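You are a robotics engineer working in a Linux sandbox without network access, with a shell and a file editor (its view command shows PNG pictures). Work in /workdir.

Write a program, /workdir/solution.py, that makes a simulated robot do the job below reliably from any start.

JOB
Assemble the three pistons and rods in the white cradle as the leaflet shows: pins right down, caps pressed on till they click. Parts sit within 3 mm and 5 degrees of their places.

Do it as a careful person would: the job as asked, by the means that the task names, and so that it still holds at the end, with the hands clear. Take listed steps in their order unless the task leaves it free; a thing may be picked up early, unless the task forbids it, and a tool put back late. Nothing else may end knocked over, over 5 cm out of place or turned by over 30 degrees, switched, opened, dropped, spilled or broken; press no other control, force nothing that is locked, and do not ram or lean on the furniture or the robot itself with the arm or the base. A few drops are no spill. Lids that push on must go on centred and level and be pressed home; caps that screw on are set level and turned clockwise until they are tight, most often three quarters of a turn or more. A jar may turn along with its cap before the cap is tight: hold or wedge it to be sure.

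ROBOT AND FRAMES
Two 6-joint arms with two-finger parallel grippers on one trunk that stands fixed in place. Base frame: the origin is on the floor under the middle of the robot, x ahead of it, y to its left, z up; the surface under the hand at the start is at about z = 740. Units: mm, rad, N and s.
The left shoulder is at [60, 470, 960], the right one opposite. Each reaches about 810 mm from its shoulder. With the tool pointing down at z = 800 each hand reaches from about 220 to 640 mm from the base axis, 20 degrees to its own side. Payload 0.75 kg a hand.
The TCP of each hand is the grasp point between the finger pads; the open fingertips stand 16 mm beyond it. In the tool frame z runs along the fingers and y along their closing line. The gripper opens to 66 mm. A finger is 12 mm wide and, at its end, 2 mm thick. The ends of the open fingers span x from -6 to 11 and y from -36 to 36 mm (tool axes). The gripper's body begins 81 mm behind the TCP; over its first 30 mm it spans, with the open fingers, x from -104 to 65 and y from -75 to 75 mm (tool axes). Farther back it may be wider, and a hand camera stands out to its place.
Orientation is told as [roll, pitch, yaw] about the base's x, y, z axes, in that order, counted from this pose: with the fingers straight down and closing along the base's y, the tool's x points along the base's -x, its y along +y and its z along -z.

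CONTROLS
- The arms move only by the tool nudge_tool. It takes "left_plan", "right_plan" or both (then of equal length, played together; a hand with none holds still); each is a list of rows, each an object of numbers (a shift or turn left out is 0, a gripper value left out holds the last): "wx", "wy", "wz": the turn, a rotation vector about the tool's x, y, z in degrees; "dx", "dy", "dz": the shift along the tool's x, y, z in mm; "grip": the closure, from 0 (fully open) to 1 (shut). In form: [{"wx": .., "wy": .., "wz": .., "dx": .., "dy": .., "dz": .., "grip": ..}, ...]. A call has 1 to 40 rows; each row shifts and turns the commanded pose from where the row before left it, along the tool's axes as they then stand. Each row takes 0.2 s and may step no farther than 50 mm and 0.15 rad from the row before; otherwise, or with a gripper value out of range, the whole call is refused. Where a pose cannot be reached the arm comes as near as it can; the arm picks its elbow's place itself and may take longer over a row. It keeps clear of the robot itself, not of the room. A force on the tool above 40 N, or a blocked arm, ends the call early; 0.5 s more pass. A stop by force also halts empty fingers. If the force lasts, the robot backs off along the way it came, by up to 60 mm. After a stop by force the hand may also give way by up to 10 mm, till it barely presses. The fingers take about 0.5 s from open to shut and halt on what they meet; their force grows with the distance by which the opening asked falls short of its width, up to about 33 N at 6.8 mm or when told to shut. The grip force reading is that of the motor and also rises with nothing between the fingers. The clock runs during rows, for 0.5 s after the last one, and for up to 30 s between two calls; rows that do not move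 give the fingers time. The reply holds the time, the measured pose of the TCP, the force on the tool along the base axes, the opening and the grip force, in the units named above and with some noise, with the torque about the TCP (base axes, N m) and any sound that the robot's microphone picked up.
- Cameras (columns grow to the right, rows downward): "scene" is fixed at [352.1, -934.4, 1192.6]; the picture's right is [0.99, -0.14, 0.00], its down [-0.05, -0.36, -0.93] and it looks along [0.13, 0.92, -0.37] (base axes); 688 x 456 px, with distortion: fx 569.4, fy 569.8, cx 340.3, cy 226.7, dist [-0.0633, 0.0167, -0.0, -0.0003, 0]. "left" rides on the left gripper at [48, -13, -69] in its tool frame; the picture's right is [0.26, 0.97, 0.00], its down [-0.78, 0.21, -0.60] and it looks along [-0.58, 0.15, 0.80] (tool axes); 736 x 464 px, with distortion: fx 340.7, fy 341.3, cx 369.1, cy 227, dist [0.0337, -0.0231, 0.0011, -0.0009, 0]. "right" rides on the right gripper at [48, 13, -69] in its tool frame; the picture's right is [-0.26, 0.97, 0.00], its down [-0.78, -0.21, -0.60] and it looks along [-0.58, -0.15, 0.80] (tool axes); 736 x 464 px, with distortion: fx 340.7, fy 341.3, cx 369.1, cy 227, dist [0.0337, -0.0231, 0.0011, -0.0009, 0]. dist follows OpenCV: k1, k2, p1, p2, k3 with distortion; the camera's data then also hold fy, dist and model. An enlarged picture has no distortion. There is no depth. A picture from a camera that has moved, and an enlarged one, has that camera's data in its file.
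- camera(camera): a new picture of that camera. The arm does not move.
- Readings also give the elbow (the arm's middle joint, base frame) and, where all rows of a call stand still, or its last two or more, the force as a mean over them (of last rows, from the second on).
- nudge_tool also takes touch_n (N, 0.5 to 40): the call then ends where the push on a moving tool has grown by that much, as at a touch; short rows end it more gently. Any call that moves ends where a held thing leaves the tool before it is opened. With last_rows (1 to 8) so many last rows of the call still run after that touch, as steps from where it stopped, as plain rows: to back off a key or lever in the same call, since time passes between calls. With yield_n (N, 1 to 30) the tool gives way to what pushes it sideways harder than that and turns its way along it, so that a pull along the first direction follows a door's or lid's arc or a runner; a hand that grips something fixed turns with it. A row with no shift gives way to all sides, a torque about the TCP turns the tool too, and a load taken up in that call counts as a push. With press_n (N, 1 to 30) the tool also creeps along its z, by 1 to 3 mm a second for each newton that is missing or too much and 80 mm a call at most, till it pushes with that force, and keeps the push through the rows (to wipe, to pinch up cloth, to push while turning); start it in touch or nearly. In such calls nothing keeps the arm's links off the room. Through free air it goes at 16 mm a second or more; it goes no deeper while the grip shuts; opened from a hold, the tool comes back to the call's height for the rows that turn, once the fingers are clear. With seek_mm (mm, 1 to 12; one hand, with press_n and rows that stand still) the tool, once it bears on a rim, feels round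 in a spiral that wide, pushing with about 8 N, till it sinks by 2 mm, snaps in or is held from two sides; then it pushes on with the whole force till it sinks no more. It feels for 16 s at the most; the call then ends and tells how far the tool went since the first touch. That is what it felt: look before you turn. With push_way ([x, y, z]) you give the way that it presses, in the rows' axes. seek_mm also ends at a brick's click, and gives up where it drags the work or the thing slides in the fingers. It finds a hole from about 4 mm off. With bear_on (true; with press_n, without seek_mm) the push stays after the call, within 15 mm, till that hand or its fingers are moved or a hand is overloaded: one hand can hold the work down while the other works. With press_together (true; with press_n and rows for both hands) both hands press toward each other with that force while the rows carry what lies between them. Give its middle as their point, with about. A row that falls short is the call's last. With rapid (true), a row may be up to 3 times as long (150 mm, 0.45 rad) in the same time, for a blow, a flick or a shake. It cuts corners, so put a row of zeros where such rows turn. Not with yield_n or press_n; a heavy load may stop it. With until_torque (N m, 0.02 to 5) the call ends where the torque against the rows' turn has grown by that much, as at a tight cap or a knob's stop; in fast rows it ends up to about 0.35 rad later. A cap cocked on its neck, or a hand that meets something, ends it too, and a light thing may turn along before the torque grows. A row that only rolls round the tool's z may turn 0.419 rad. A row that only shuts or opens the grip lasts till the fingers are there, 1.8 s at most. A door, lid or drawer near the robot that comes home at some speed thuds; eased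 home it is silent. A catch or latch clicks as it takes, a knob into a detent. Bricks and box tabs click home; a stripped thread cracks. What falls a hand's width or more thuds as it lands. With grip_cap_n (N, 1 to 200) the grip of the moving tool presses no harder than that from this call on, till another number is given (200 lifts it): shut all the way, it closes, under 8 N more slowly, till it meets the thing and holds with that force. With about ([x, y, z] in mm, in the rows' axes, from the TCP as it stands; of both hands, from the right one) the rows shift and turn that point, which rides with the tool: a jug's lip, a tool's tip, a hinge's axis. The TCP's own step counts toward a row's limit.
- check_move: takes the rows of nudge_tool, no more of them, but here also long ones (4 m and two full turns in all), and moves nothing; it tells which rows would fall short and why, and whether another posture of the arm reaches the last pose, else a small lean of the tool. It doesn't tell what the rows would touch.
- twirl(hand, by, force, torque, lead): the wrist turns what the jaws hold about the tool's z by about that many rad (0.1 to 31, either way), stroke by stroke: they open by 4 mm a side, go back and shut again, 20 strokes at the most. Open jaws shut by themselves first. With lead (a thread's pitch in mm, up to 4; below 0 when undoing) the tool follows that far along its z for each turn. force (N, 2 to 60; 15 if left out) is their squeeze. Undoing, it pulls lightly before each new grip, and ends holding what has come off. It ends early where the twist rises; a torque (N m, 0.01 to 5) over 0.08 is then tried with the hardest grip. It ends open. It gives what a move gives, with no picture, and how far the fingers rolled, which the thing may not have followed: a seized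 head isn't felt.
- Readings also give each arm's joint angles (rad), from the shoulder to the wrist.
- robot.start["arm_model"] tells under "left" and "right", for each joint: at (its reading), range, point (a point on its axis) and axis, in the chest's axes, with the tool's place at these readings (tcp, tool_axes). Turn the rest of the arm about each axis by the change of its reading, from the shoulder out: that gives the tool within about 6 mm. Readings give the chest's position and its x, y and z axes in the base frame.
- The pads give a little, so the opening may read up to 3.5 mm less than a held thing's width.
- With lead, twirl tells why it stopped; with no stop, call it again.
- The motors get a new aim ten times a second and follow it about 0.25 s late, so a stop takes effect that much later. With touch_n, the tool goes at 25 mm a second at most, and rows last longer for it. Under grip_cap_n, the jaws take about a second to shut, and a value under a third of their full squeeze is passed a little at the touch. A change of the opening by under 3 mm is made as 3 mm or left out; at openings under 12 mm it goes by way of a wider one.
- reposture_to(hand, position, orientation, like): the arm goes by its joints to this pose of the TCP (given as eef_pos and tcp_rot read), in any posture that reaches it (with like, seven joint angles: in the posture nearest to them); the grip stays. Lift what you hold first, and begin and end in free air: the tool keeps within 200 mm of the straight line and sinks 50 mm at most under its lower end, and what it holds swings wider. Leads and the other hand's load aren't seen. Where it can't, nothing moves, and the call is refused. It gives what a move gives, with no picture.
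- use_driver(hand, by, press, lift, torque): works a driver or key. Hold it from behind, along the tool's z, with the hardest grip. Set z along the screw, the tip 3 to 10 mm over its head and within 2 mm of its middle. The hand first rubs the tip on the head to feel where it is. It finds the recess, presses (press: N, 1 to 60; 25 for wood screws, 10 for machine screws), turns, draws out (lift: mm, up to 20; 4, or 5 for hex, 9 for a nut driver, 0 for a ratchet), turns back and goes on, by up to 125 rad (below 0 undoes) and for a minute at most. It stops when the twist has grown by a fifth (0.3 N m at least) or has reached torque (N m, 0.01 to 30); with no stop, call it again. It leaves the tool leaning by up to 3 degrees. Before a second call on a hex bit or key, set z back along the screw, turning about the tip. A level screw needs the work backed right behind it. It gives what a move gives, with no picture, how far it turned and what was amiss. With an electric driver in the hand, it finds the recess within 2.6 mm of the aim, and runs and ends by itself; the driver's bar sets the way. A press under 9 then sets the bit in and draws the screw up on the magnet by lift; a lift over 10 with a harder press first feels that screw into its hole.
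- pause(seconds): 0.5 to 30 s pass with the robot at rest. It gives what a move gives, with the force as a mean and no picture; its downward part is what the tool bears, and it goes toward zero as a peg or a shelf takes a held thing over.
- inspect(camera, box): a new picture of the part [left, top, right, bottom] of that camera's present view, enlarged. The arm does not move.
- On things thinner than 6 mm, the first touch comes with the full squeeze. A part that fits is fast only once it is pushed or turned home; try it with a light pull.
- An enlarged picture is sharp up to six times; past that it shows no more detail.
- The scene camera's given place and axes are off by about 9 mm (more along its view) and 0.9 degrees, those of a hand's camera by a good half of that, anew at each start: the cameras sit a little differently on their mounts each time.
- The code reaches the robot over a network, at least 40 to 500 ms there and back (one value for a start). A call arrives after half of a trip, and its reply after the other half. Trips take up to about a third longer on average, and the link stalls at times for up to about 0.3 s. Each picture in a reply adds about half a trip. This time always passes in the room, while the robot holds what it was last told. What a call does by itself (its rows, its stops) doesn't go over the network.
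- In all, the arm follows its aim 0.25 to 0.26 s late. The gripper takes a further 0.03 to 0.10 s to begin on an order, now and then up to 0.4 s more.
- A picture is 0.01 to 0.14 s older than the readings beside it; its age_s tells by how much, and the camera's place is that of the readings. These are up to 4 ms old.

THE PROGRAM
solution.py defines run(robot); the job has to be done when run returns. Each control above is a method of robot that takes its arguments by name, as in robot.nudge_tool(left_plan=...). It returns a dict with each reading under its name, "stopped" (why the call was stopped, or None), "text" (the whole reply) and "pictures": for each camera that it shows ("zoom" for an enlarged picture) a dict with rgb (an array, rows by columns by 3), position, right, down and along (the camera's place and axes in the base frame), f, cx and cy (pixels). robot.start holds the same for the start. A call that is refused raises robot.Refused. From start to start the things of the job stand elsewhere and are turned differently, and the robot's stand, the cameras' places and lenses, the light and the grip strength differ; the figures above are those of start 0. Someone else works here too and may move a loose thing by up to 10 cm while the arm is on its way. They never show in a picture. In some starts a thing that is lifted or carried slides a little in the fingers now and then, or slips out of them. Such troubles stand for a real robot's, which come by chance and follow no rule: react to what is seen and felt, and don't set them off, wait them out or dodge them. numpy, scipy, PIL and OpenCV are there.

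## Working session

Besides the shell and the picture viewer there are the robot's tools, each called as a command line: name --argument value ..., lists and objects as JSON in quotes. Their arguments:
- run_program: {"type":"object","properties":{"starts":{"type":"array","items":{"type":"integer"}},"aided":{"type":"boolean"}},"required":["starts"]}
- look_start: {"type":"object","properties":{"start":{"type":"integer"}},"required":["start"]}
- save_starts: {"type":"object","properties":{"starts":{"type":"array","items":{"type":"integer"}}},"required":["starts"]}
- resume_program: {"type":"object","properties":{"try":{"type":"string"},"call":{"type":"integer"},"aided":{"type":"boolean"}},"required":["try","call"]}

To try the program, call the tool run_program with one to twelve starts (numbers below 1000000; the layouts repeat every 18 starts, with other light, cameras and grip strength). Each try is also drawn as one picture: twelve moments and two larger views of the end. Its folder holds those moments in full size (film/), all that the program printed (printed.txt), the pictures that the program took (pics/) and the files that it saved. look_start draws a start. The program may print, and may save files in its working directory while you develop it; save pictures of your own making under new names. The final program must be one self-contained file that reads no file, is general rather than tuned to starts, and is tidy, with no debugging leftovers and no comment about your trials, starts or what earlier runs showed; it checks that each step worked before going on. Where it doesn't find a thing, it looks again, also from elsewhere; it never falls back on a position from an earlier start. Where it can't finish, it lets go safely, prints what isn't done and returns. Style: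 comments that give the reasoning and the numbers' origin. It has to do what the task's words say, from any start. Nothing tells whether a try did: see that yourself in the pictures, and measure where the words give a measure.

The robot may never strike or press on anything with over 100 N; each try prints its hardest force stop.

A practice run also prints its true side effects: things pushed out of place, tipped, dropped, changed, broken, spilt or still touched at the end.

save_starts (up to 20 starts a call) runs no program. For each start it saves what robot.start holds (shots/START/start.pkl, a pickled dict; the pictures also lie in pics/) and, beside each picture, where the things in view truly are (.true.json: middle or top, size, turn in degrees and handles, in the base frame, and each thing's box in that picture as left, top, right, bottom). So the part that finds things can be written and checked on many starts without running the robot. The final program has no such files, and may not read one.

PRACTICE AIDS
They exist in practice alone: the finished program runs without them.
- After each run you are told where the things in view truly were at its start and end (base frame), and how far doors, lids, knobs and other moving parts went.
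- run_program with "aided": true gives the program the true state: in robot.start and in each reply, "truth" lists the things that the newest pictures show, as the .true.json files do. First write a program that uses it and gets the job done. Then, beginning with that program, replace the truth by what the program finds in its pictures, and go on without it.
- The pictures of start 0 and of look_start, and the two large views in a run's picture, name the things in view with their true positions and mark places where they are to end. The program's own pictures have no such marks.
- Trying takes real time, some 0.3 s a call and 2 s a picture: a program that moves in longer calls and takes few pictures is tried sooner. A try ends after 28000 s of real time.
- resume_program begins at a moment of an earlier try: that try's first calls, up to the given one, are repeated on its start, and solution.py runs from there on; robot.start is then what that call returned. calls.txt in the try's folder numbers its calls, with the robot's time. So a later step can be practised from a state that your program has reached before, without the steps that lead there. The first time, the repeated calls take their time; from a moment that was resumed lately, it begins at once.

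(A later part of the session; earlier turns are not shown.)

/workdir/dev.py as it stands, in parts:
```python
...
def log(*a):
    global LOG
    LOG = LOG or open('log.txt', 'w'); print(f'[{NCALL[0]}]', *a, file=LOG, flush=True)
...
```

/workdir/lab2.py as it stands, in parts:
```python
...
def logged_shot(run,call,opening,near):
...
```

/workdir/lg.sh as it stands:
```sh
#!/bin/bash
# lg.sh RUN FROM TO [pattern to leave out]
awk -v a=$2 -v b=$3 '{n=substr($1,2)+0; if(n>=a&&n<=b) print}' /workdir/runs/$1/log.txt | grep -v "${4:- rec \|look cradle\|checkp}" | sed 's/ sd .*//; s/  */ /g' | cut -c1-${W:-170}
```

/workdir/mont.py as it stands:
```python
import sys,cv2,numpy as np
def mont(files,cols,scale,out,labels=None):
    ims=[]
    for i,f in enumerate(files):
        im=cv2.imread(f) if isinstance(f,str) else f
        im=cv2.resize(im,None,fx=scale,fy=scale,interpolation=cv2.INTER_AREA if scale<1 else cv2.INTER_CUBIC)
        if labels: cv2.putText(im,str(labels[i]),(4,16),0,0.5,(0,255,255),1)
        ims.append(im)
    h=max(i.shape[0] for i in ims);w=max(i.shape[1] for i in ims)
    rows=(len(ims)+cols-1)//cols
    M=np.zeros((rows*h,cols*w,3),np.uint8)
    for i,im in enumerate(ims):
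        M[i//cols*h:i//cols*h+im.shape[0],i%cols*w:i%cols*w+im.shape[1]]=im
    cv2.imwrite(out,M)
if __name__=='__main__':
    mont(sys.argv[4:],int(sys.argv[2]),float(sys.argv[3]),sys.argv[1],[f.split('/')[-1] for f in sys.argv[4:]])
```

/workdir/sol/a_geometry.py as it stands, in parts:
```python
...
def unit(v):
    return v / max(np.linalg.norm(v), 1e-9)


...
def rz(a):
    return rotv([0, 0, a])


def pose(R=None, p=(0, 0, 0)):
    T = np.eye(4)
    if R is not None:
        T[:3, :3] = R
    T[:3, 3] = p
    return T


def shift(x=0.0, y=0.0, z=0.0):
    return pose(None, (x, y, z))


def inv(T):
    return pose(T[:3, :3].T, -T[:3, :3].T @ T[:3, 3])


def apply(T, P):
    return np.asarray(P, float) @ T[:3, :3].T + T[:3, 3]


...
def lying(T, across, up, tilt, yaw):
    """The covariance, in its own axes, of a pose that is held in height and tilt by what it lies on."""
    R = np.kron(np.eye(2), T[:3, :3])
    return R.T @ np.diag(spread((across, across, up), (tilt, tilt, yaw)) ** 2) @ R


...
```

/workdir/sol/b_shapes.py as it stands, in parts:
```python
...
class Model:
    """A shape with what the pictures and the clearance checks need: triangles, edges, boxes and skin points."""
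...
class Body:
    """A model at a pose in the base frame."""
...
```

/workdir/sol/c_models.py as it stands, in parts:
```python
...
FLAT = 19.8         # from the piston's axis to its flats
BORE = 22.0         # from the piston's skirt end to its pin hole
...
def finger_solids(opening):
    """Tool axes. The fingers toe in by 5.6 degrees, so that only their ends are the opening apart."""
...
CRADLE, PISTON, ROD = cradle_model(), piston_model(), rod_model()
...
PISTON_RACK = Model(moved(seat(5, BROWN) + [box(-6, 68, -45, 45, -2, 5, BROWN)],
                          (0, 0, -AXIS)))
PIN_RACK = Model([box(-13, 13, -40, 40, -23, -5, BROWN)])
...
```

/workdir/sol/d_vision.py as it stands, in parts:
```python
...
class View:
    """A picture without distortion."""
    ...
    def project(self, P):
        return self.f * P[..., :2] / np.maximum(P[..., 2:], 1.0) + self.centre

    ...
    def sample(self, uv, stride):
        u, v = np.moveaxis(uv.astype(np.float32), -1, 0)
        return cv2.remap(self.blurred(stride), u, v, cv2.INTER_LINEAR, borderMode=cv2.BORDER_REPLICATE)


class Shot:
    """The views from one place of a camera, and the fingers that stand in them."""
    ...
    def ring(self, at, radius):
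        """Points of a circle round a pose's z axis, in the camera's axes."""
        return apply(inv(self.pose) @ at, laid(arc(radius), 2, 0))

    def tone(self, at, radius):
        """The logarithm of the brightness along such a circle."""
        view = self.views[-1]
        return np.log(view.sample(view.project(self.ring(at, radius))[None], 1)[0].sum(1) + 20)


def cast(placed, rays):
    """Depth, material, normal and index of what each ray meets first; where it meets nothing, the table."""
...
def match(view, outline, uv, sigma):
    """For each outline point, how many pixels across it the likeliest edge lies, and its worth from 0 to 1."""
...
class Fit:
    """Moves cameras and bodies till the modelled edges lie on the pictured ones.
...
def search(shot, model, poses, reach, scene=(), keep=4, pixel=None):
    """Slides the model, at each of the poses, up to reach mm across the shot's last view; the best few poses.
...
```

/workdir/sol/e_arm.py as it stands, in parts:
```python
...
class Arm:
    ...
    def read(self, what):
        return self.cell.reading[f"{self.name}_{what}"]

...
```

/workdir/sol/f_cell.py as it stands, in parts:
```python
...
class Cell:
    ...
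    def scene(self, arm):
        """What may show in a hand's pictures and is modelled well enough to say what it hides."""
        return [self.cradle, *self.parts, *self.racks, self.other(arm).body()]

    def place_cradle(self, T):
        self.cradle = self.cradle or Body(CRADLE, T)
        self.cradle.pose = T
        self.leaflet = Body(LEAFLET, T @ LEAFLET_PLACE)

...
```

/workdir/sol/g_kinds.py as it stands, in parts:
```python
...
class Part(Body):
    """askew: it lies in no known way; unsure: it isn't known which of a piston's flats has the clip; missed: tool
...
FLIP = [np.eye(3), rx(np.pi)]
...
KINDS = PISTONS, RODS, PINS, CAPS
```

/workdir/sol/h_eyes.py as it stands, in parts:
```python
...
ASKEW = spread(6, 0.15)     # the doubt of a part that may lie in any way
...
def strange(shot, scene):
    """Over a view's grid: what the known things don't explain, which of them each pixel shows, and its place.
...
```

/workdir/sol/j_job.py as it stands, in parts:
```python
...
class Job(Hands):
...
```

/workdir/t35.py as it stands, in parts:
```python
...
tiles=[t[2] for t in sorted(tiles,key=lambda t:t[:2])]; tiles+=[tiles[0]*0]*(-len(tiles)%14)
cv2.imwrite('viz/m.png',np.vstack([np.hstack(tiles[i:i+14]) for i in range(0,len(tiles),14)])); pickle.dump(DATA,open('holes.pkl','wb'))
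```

```bash
cd /workdir && python3 - <<'E'
import glob,os
calls=[l.split()[-1] for l in open('runs/041_start3/calls.txt')]
files=sorted(glob.glob('runs/041_start3/pics/*_zoom.png'),key=lambda f:int(os.path.basename(f).split('_')[0]))
f=[files[calls[:n].count('inspect')-1] for n in (911,912)]
print(f,len(files),calls.count('inspect'))
os.system('python3 mont.py m.png 2 0.9 '+' '.join(f))
E
```

```text
['runs/041_start3/pics/982_zoom.png', 'runs/041_start3/pics/983_zoom.png'] 1006 1006
```

View /workdir/m.png

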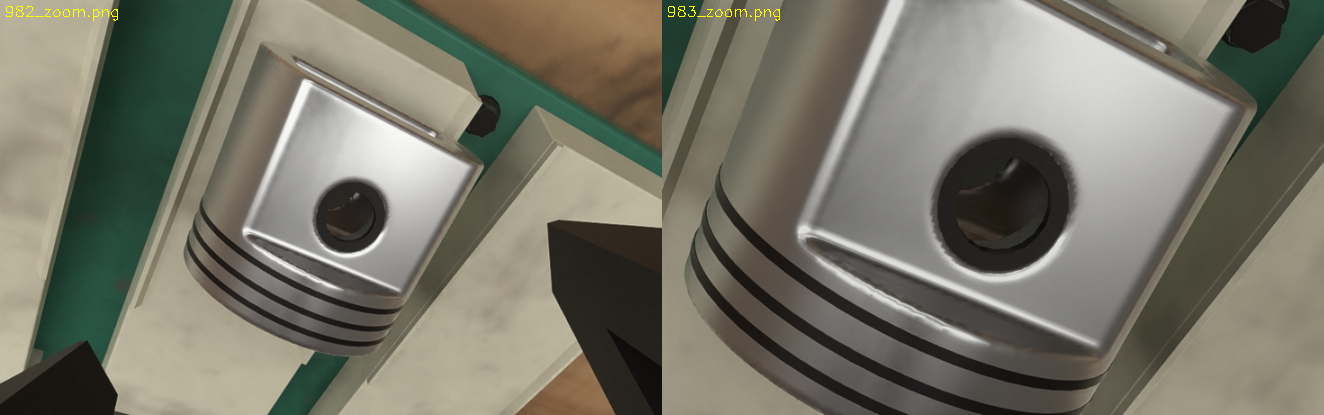

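```bash
cd /workdir && sed -n 1,32p lab2.py && cat > t40.py <<'E'
exec(open('lab2.py').read())
def unpack(d):
    return Shot(d['pose'],[View(v) for v in d['views']],(Model(finger_solids(d['opening'])),inv(d['mount'])))
d=pickle.load(open('runs/041_start3/rec0214.pkl','rb')); shot=unpack(d['shot'])
b=Body(PISTON,pose(Rotation.from_euler('xyz',[167.8,-89.8,106.5],degrees=True).as_matrix(),(326,-39.7,737.4)))
f=Fit([shot],{b:lying(b.pose,3,0.3,0.002,0.01)},[],[b],3.0); print(f.share[b])
g=(np.indices((400,400)).transpose(1,2,0)-199.5)*0.16
P=np.dstack([np.full((400,400),51.7),g]); v=shot.views[-1]
im=np.ascontiguousarray(v.sample(v.project(apply(inv(shot.pose)@b.pose,P)),1)[...,::-1].astype(np.uint8)); cv2.drawMarker(im,(200,200),(0,0,255))
D=pickle.load(open('holes.pkl','rb')); tiles=[]
for rgb,f,c,L,flip,ang in sorted(D,key=lambda d:(not d[4],d[5])):
    if ang>55: continue
    v=View(dict(rgb=rgb,f=f,cx=c[0],cy=c[1])); eye=inv(L)[:3,3]; s=np.sign(eye[2]); c=np.array([BORE,0,s*FLAT]); d=unit(eye-c)
    a=np.arctan2(d[1],d[0]); g=(np.indices((80,80)).transpose(1,2,0)-39.5)*0.26
    P=c+np.dstack([g,np.zeros((80,80))])@rz(a).T
    t=np.ascontiguousarray((255*(v.sample(v.project(apply(L,P)),1)[...,::-1]/255)**0.6).astype(np.uint8)); cv2.putText(t,'%d%s'%(ang,' F'*flip),(0,10),0,0.4,(0,0,255)); tiles.append(t)
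print(len(tiles)); tiles=tiles[:55]; tiles+=[tiles[0]*0]*(55-len(tiles))
cv2.imwrite('m.png',np.hstack([im,np.vstack([np.hstack(tiles[i:i+11]) for i in range(0,55,11)])]))
E
python3 t40.py
```

```text
import glob,json,os,pickle,sys,time
for f in sorted(glob.glob('/workdir/sol/[a-y]_*.py')): exec(compile(open(f).read(),f,'exec'))
from mont import mont
np.set_printoptions(precision=2,suppress=True,linewidth=170)
def loadpic(f):
    c=json.load(open(f.replace('.png','.json'))); c['rgb']=cv2.imread(f)[...,::-1]
    if 'dist' in c:
        K=np.array([[c['f'],0,c['cx']],[0,c['fy'],c['cy']],[0,0,1]]); K2=K.copy(); K2[1,1]=c['f']
        c['rgb']=cv2.undistort(np.ascontiguousarray(c['rgb']),K,np.array(c['dist']),None,K2)
    return c
def campose(c): return pose(Rotation.from_matrix(np.c_[c['right'],c['down'],c['along']]).as_matrix(),c['position'])
def overlay(fit,gamma=0.8):
    ims={}
    for (shot,view,body,o),(J,r,w) in zip(fit.outlines,fit.last):
        im=ims.setdefault(id(view),np.ascontiguousarray((255*np.clip(view.rgb/255,0,1)**gamma).astype(np.uint8)[...,::-1]))
        uv=view.project(apply(inv(shot.pose)@body.pose,o.points))
        for u,ok in zip(uv,(w>0.15)&(np.abs(r)<1.5)): cv2.circle(im,tuple((u*16).astype(int)),16,(255,0,0) if ok else (0,0,255),-1,cv2.LINE_AA,4)
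    return list(ims.values())
def unpack(d):
    return Shot(d['pose'].copy(),[View(v) for v in d['views']],(Model(finger_solids(d['opening'])),inv(d['mount'])))
DEG = spread(1, 180 / np.pi)
def NOTE(*a):
    if a[0] in os.environ.get("SHOW","").split(): print(*a)
import re
MOD=dict(cradle=CRADLE,piston=PISTON,rod=ROD,pin=PIN,cap=CAP)
def logged_looks(run):
    "call -> {name: pose} of the first fit of each look"
    out={}
    for l in open(f'/workdir/runs/{run}/log.txt'):
        m=re.match(r'\[(\d+)\] look (\w+) share (\S+) shown (\d+) \[(.*?)\] \[(.*?)\]',l)
        if m: out.setdefault(int(m[1]),{}).setdefault(m[2],pose(Rotation.from_euler('xyz',np.array(m[6].split(),float),degrees=True).as_matrix(),np.array(m[5].split(),float)))
    return out
0.8627450980392157
68
```

View /workdir/m.png

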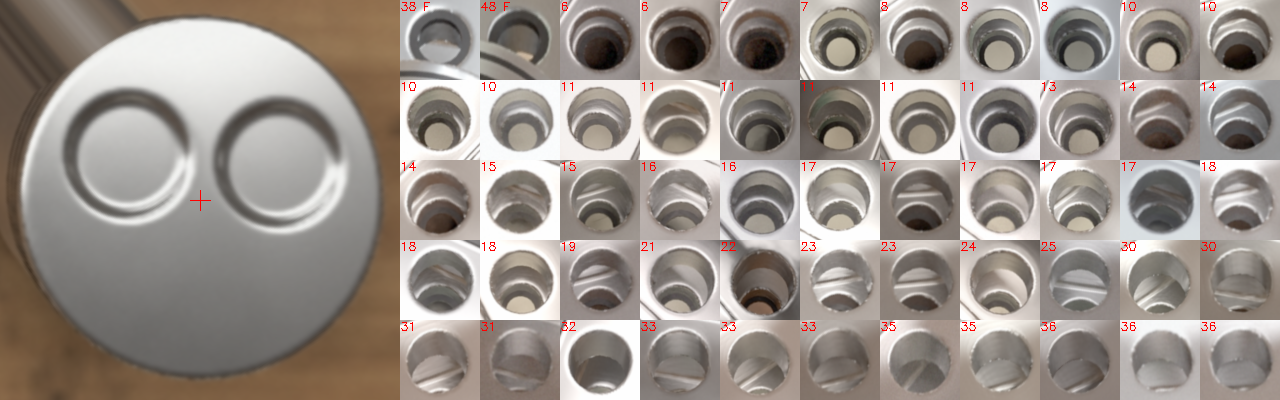

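```bash
cd /workdir && cat >> lab2.py <<'E'
def offline(run,call):
    "the cell and the shot of a saved recognise call"
    d=pickle.load(open(f'/workdir/runs/{run}/rec{call:04d}.pkl','rb')); S=d['state']; shot=unpack(d['shot'])
    cell=Job.__new__(Job); cell.cradle=None; cell.place_cradle(S['cradle']); cell.racks=[Body(PIN_RACK if k else PISTON_RACK,T) for k,T in S['racks']]
    cell.parts=[Part(KINDS[k],T) for k,T,lane in S['parts']]; cell.falls=[]
    cell.scene=lambda arm:[cell.cradle,*cell.parts,*cell.racks]; cell.glance=lambda *a:shot
    return cell,shot,d['place']
def pp(T):
    import warnings; warnings.simplefilter('ignore')
    return '%s %s' % (T[:3, 3].round(1), np.degrees(Rotation.from_matrix(T[:3, :3]).as_euler('xyz')).round(1))
def ep(p,e): return pose(Rotation.from_euler('xyz',e,degrees=True).as_matrix(),p)
E
cat > t41.py <<'E'
exec(open('lab2.py').read())
D=pickle.load(open('holes.pkl','rb'))
shot=logged_shot('041_start3',912,66,-1); b=Body(PISTON,ep((450.3,-30.9,785.5),(0.6,-15,3.6))); s2=Shot(shot.pose,shot.views[1:2],shot.fingers); b.pose=search(s2,PISTON,[b.pose],12)[0]; print(Fit([s2],{b:ASKEW},[],[b],3.0).share[b])
v=shot.views[-1]; D.append((v.rgb,v.f,v.centre,inv(shot.pose)@b.pose,True,22)); pickle.dump(D,open('holes2.pkl','wb'))
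rows=[]
for rgb,f,c,L,flip,ang in sorted(D,key=lambda d:(not d[4],d[5])):
    if ang>55: continue
    s=Shot(np.eye(4),[View(dict(rgb=rgb,f=f,cx=c[0],cy=c[1]))],None); up=L@pose(FLIP[int(inv(L)[2,3]<0)]); m=up@shift(BORE,0,FLAT-0.3)
    t=s.tone(m,7); o=s.tone(m,10); lo,hi=np.percentile(t,(15,85)); ref=np.log(np.median(rgb.sum(2))+20)
    rows.append((flip,ang,hi-lo,np.median(o)-hi,hi,ref-hi))
rows=np.array(rows); print(rows[rows[:,0]>0]); R=rows[rows[:,0]==0]
for a,b in ((0,12),(12,25),(25,40),(40,60)):
    r=R[(R[:,1]>=a)&(R[:,1]<b)]; print(a,b,len(r),'min',r[:,2:].min(0),'max',r[:,2:].max(0))
E
python3 t41.py; W=150 ./lg.sh 041_start3 242 242 "xx" | tail -7
```

```text
0.7982142857142858
[[ 1.   22.    0.2   1.15  4.96  0.94]
 [ 1.   38.67  0.68  0.41  5.84  0.25]
 [ 1.   48.82  0.94  0.24  5.5   0.36]]
0 12 17 min [ 0.41 -0.45  4.98 -0.43] max [2.33 1.13 6.04 0.75]
12 25 22 min [ 0.35 -0.04  5.14 -0.32] max [1.24 1.24 6.16 0.52]
25 40 20 min [ 0.4  -0.27  5.49 -0.36] max [0.82 1.17 6.05 0.41]
40 60 7 min [ 0.4  -0.45  5.24 -0.51] max [ 0.85 -0.11  6.17  0.08]
[242] rec piston [378. -40. 770.] askew 0 share 0.21 shown 674 merit 0.21 [460.1 -35.9 739.7] [ 9.7 -89.9 -65.7]
[242] rec piston [378. -40. 770.] askew 1 share 0.43 shown 818 merit 0.35 [468. -49.9 801.4] [ 85.4 37.4 -178.8]
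[242] rec piston [378. -40. 770.] askew 1 share 0.39 shown 908 merit 0.31 [467.4 -40.1 798.7] [ 100.7 26.6 -177.1]
[242] rec piston [378. -40. 770.] askew 1 share 0.39 shown 963 merit 0.31 [467.6 -40.4 798.4] [ 119.6 26.6 -175.4]
[242] rec piston [378. -40. 770.] askew 1 share 0.32 shown 825 merit 0.24 [459.6 -41.1 811.8] [ 58.7 24.6 174.6]
[242] rec piston [378. -40. 770.] askew 1 share 0.36 shown 899 merit 0.28 [467.8 -39.1 797.8] [ 41.4 26.6 -175.4]
[242] rec piston [378. -40. 770.] askew 1 share 0.33 shown 872 merit 0.25 [455.5 -51.1 829. ] [ 86.4 36.2 168.7]
```

```bash
cd /workdir && cat > t42.py <<'E'
exec(open('lab2.py').read())
D=pickle.load(open('holes2.pkl','rb')); rows=[]
for rgb,f,c,L,flip,ang in sorted(D,key=lambda d:(not d[4],d[5])):
    if ang>55: continue
    s=Shot(np.eye(4),[View(dict(rgb=rgb,f=f,cx=c[0],cy=c[1]))],None); up=L@pose(FLIP[int(inv(L)[2,3]<0)]); m=up@shift(BORE,0,FLAT-0.3)
    v=s.views[0]; rim=s.ring(m,8.6); seen=cast([(PISTON,L)],rim/rim[:,2:])[0]>rim[:,2]-3
    def col(T,r): return np.log(v.sample(v.project(s.ring(T,r))[None],1)[0][seen]+10)
    n=lambda a:np.linalg.norm(a,axis=-1)/1.732
    offs=list(itertools.product(np.arange(-0.6,0.61,0.3),repeat=2))
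    tones=[[col(m@shift(x,y),r+more) for more in (-0.45,0.45,1.25)] for r in (5.8,6,6.2) for x,y in offs]
    a=max(np.percentile(n(on-i)-n(on-fa),35) for i,on,fa in tones)
    a2=max(np.median(n(on-i))/(np.median(n(on-fa))+0.02) for i,on,fa in tones)
    def uneven(T):
        t=np.r_[col(T,6.6),col(T,7.3)]; return np.percentile(n(t-np.median(t,0)),80)
    b=min(uneven(m@shift(x,y)) for x,y in offs)
    rows.append((flip,ang,a,a2,b))
rows=np.array(rows); print(rows[rows[:,0]>0]); R=rows[rows[:,0]==0]
for a,b in ((0,12),(12,25),(25,40),(40,60)):
    r=R[(R[:,1]>=a)&(R[:,1]<b)]; print(a,b,len(r),'min',r[:,2:].min(0),'max',r[:,2:].max(0),np.sort(r[:,4])[:6])
E
python3 t42.py
```

```text
[[ 1.   22.    0.1   5.25  0.04]
 [ 1.   38.67  0.52 18.54  0.05]
 [ 1.   48.82  0.18  5.43  0.11]]
0 12 17 min [-0.02  1.42  0.21] max [0.33 6.99 0.99] [0.21 0.27 0.27 0.28 0.3  0.39]
12 25 22 min [-0.02  0.79  0.19] max [0.02 3.41 0.72] [0.19 0.24 0.24 0.29 0.33 0.34]
25 40 20 min [-0.03  0.7   0.22] max [0.01 1.88 0.42] [0.22 0.24 0.25 0.27 0.27 0.28]
40 60 7 min [-0.    1.09  0.24] max [0.03 2.07 0.47] [0.24 0.3  0.31 0.32 0.34 0.42]
```

```bash
cd /workdir && ls runs/041_*/rec*.pkl | awk -F/ '{printf "%s/%s ", substr($2,10), substr($3,4,4)}'; echo; W=150 ./lg.sh 041_start9 110 135 " rec \|look cradle\|checkp" | head -40
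```

```text
10/0096 10/0273 10/0290 10/0309 10/0314 10/0329 10/0350 10/0893 12/0195 12/0206 12/0227 12/0260 12/0265 12/0268 12/0271 12/0275 12/0279 12/0282 12/0285 12/0289 12/0301 12/0304 12/0308 12/0312 12/0315 12/0318 12/0322 12/0566 13/0123 13/0126 13/0286 13/0468 3/0211 3/0214 3/0242 3/0245 3/0248 3/0252 3/0256 3/0259 3/0262 3/0266 3/0269 3/0279 3/0282 3/0286 3/0290 3/0293 3/0296 3/0300 3/0303 3/0313 3/0321 3/0326 3/0329 3/0332 3/0336 3/0340 3/0343 3/0346 3/0350 3/0353 3/0363 3/0366 3/0370 3/0374 3/0377 3/0380 3/0384 3/0387 3/0397 3/0403 3/0408 3/0411 3/0414 3/0418 3/0422 3/0425 3/0428 3/0432 3/0435 3/0445 3/0448 3/0452 3/0456 3/0459 3/0462 3/0466 3/0469 3/0479 3/0485 3/0490 5/0208 5/0211 9/0272 9/0275 9/0286 9/0502 9/0511 9/0520 9/0525 9/0526 9/0527 9/0536 9/0539 9/0550 9/0551 9/0552 9/0553 9/0556 9/0563 9/0564 9/0565 9/0574 9/0575 9/0576 9/0580 9/0587 9/0593 9/0594 9/0595 9/0599 9/0604 9/0624 9/0625 9/0626 9/0631 9/0632 9/0633 9/0634 9/0638 9/0639 9/0640 9/0644 9/0645 9/0646 9/0655 9/0656 9/0660 9/0664 9/0665 9/0668 9/0669 9/0670 9/0671 9/0676 9/0677 9/0678 9/0679 9/0680 9/0684 9/0685 9/0686 9/0690 
[111] look piston share 0.68 shown 1950 [592.2 9.6 789.8] [1.2 3.2 5.6] moved [-0.13 0.8 1.14 1.13 0.66 0.1 ]
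[114] creep [ 1.31 1.42 -2.29] 0 [ 3.54 0.28 -3.6 ] -1 [-0.22 0.39 0.42] [ -7. -10. -20. -6. -4. -3.]
[115] creep [ 1.2 1.92 -2.05] 0 [ 0.94 0.06 -2.48] -2 [-0.54 0.19 -0.51] [ -7. -10. -17. -9. -5. 2.]
[116] creep [ 0. 0. -1.74] 0 [ 1.28 -0.33 -0.24] 0 [-0.03 0.19 -0. ] [ -6. -9. -20. -11. -4. 4.]
[117] creep [ 0.76 0.53 -0. ] 0 [ 0.66 0.46 -0.48] -2 [-0.28 0.77 -0.25] [ -8. -9. -20. -7. -5. -1.]
[118] creep [ 0. 0. -3.] 0 [-0.1 0.01 -5.7 ] 2 [-0.35 0.7 -2.05] [ -8. -6. -20. -9. -7. 5.]
[119] creep [-0. -0. -3.] 0 [-0.58 0.26 -3.5 ] 6 [-0.85 0.5 -2.85] [ -7. -6. -19. -9. -5. 10.]
[120] creep [-0. -0. -3.] 0 [-0.64 0.68 -0.29] 7 [-1.21 0.73 -2.64] [ -7. -8. -16. -11. -6. 14.]
[121] creep [ 1.32 2.69 -0. ] 0 [10.96 3.98 -0.28] 4 [-1.22 3.15 -2.63] [-11. -6. -19. -7. -6. 1.]
[122] creep [ 0. 3.16 -0. ] 0 [10.28 4.68 -0.46] 5 [-2.19 6.26 -2.81] [-16. -8. -14. -9. -9. 2.]
[123] creep [-0. 3.53 -0. ] 0 [ 9.54 5.06 -0.5 ] 10 [-2.96 9.48 -2.85] [-20. -8. -15. -9. -7. 0.]
[124] creep [-0. 3.77 -0. ] 0 [ 7.34 4.07 -0.36] 11 [-3.67 10.94 -2.71] [-22. -10. -10. -11. -9. 1.]
[125] creep [-0. 3.6 -0. ] 0 [ 5.65 3.48 -0.41] 15 [-4.34 12.89 -2.76] [-25. -11. -8. -13. -9. 6.]
[126] TEXT ['stopped in row 1 (left hand): the force on the tool passed its limit at 40 N (the readings are from after the stop); the commanded pose i
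[127] TROUBLE the left arm was stopped: stopped in row 1 (left hand): the force on the tool passed its limit at 40 N (the readings are from after the 
[127] sits piston 0 [-10.21 -0.94 11.3 1.26 3.31 -0.31]
[127] pointer 0.41632126443766115 left [0. 0. 0.] [ 0. -51.6 -11.1]
[130] look piston share 0.35 shown 1011 [591. 11. 789.3] [0.9 2.6 5.8] moved [ 0.08 0.14 0.67 -0.28 -0.72 -0.01]
[130] look piston share 0.46 shown 716 [590.2 18.4 794.7] [ 1.2 23.6 7.6] moved [-0.36 7.76 5.93 -0.4 20.33 1.27]
[130] look piston share 0.56 shown 1146 [593.1 15.9 780.2] [ -4.4 -10.5 -6.5] moved [ 3.2 4.68 -8.42 -6.36 -13.44 -12.78]
[130] look piston share 0.52 shown 1194 [589.6 15.3 781.4] [ -3.1 -10.3 -5.5] moved [ -0.42 4.42 -7.34 -4.98 -13.39 -11.52]
[130] look piston share 0.54 shown 688 [594.1 13.2 778.6] [ 0.9 19.7 6.9] moved [ 3.93 1.79 -9.83 -0.52 16.41 0.79]
[130] look piston share 0.56 shown 1137 [592.1 12.3 780.8] [-0.6 -9.8 2.9] moved [ 1.75 1.19 -7.78 -1.97 -13.15 -2.91]
[130] look piston share 0.34 shown 1295 [589.4 13.2 770.3] [ 14.7 -23.2 2.1] moved [ -0.23 2.14 -18.39 12.65 -26.88 0.01]
[133] creep [ 1.14 1.42 -2.38] 0 [ 3.22 -0.34 -3.96] -1 [ 0.35 -0.28 0.22] [ -6. -11. -21. 3. 2. -12.]
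[134] creep [ 1.56 1.23 -2.3 ] 0 [ 1.13 0.51 -2.16] -1 [-0.1 -0.07 -0.27] [ -6. -12. -17. -1. -1. -8.]
[135] creep [ 0. 0.84 -1.51] 0 [ 1.04 0.42 -1.55] -1 [-0.09 0.64 -1.17] [ -8. -10. -17. -2. -2. -7.]
```

```bash
cd /workdir && W=260 ./lg.sh 041_start5 203 215 " rec \|look cradle\|checkp" | head -20;  W=150 ./lg.sh 041_start9 496 1400 " rec \|look cradle\|checkp\|hunt\|creep\|feel" | head -50
```

```text
[203] TEST DROP piston [613.4 359.9 833.12] 0.0
[204] TROUBLE the left arm was stopped: test drop piston
[210] hunt [([532.0, 375.0], 1340, np.False_), ([620.0, 614.0], 1054, np.False_), ([783.0, 205.0], 8258, np.False_)]
[211] found piston [521.8 370.4 741. ] [ 164.1 -78.5 -179.4] True True
[211] sits piston -1 [ -61.11 492.81 -38.59 -13.1 -100.64 -15.22]
[211] plan piston -1 0.39 left x 39 z 3 lean-136 roll-30 [-253.8 0. 19.3] [180. -14.7 -0. ]
[212] TEXT ['left hand out of reach, approached as far as the arm can: row 13 (row 13: joint 2 at its end (1 is at the shoulder); short by 5.0 mm and 0.035 rad)']
[213] TROUBLE the left arm was stopped: out of reach
[213] sits piston -1 [ -61.11 492.81 -38.59 -13.1 -100.64 -15.22]
[213] plan piston -1 0.39 left x 39 z 3 lean-136 roll-30 [-253.8 0. 19.3] [180. -14.7 -0. ]
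[214] TEXT ['left hand out of reach, approached as far as the arm can: row 2 (row 2: joint 2 at its end (1 is at the shoulder); short by 9.0 mm and 0.035 rad)']
[215] TROUBLE the left arm was stopped: out of reach
[215] sits piston -1 [ -61.11 492.81 -38.59 -13.1 -100.64 -15.22]
[215] plan piston -1 0.39 left x 39 z 3 lean-136 roll-30 [-253.8 0. 19.3] [180. -14.7 -0. ]
[497] TEST DROP pin [606.38 103.81 858.58] 0.0
[498] TROUBLE the left arm was stopped: test drop pin
[785] TROUBLE a pin is not to be found
[950] TROUBLE a pin is not to be found
[1118] TROUBLE a pin is not to be found
[1207] sits pin 1 [ 33.96 -45.06 -10.57 74.44 -21.09 0. ]
[1372] TROUBLE no hand can take the pin where it lies
```

```bash
cd /workdir && python3 - <<'E'
import glob,re
for f in sorted(glob.glob('runs/*/log.txt')):
    L=open(f).read().split('\n'); calls=[l.split() for l in open(f.replace('log.txt','calls.txt'))]
    shut=None;plan='';ng=0
    for l in L:
        m=re.match(r'\[(\d+)\] (\w+)',l)
        if not m: continue
        if m[2]=='shut': shut=int(m[1]); ng+=1
        if m[2]=='plan': plan=' '.join(l.split()[2:4])
        if 'TEXT' in l and 'left the tool' in l:
            n=int(m[1])
            try: dt=float(calls[n-1][1])-float(calls[shut-1][1])
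            except: dt=-1
            print(f.split('/')[1],plan,'grip no',ng,'calls after shut',n-(shut or 0),'dt %.1f'%dt,re.search(r'row \d+',l)[0])
E
```

```text
034_start11 rod 0 grip no 10 calls after shut 1 dt 2.5 row 8
035_start11 pin 1 grip no 12 calls after shut 3 dt 6.5 row 15
035_start25 rod -1 grip no 10 calls after shut 3 dt 5.6 row 5
035_start33 cap 0 grip no 20 calls after shut 4 dt 5.8 row 5
035_start35 piston 1 grip no 3 calls after shut 1 dt 2.9 row 8
039_start30 piston 0 grip no 2 calls after shut 1 dt 2.6 row 7
039_start30 piston 0 grip no 3 calls after shut 1 dt 2.6 row 8
039_start30 rod -1 grip no 12 calls after shut 1 dt 2.6 row 8
039_start42 pin 1 grip no 14 calls after shut 1 dt 2.3 row 6
039_start44 pin -1 grip no 14 calls after shut 1 dt 2.5 row 7
040_start36 piston -1 grip no 3 calls after shut 1 dt 2.4 row 8
040_start42 pin -1 grip no 14 calls after shut 1 dt 3.1 row 8
040_start44 rod 0 grip no 12 calls after shut 1 dt 2.2 row 5
```

```bash
cd /workdir && for r in 10 12 13 9; do echo $r; grep "found\|TEST DROP" runs/041_start$r/log.txt | sed 's/  */ /g' | head -12; done; cat > t43.py <<'E'
exec(open('lab2.py').read())
tiles=[]
for a in sys.argv[1:]:
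    r,c=a.split('/'); cell,shot,place=offline(r if '_' in r else '041_start'+r,int(c))
    metal=strange(shot,cell.scene(None))[0]; im=np.ascontiguousarray(shot.views[0].rgb.astype(np.uint8)[...,::-1])
    m=cv2.resize(metal.astype(np.uint8),im.shape[1::-1],interpolation=cv2.INTER_NEAREST); m=m-cv2.erode(m,np.ones((5,5))); im[m>0]=(255,0,255)
    cv2.drawMarker(im,tuple(int(x) for x in shot.views[0].project(apply(inv(shot.pose),place))),(0,255,0),thickness=2)
    f='viz/'+a.replace('/','_')+'.png'; cv2.imwrite(f,im); tiles.append(f)
os.system('python3 mont.py m.png 3 0.55 '+' '.join(tiles))
E
python3 t43.py 3/242 3/245 10/273 10/290 12/195 12/206 12/227 9/502 9/511
```

```text
10
[91] TEST DROP piston [608.62 227.74 824.49] 0.0
[96] found piston [564.5 224.5 779.9] [-0.1 0. 6.3] False False
[268] TEST DROP rod [339.11 -3.52 804.58] 0.0
[350] found rod [298.4 30.3 748.6] [0.1 0. 7.4] False False
[888] TEST DROP cap [ 513.23 -277.32 803.33] 0.0
[893] found cap [ 516. -276.1 748.4] [-0. -0. 31.6] False False
12
[190] TEST DROP piston [498.35 1.84 841.96] 0.0
[260] found piston [247.4 -23.3 771.4] [58.6 -8.2 16.4] True True
[322] found piston [241.1 -6.5 765.1] [99.1 0.6 11.2] True True
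[561] TEST DROP rod [ 602.91 -354.07 873.75] 0.0
[566] found rod [ 601.4 -389.7 748.7] [ 0. 0.1 -15.4] False False
[685] TEST DROP pin [466.2 292.2 790.18] 13.6
13
[118] TEST DROP piston [575.65 -30.27 838.28] 0.0
[126] found piston [524.8 -27.8 789.1] [ 0.1 -15. -12.9] False True
[281] TEST DROP rod [ 593.24 -224.54 844.59] 0.0
[286] found rod [ 549.6 -231.6 747.4] [0. 0.2 5.2] False False
[463] TEST DROP pin [474.83 200.54 815.55] 0.0
[468] found pin [478.4 206.2 762.9] [0. 0. 0.2] False False
9
[267] TEST DROP rod [506.96 92.27 814.76] 0.0
[286] found rod [453.6 83.1 776.8] [-0.3 0.3 -0. ] False False
[497] TEST DROP pin [606.38 103.81 858.58] 0.0
[785] TROUBLE a pin is not to be found
[950] TROUBLE a pin is not to be found
[1118] TROUBLE a pin is not to be found
[1543] TROUBLE a pin is not to be found
[1711] TROUBLE a pin is not to be found
[1881] TROUBLE a pin is not to be found
[2049] TROUBLE a pin is not to be found
[2219] TROUBLE a pin is not to be found
[2383] TROUBLE a pin is not to be found
```

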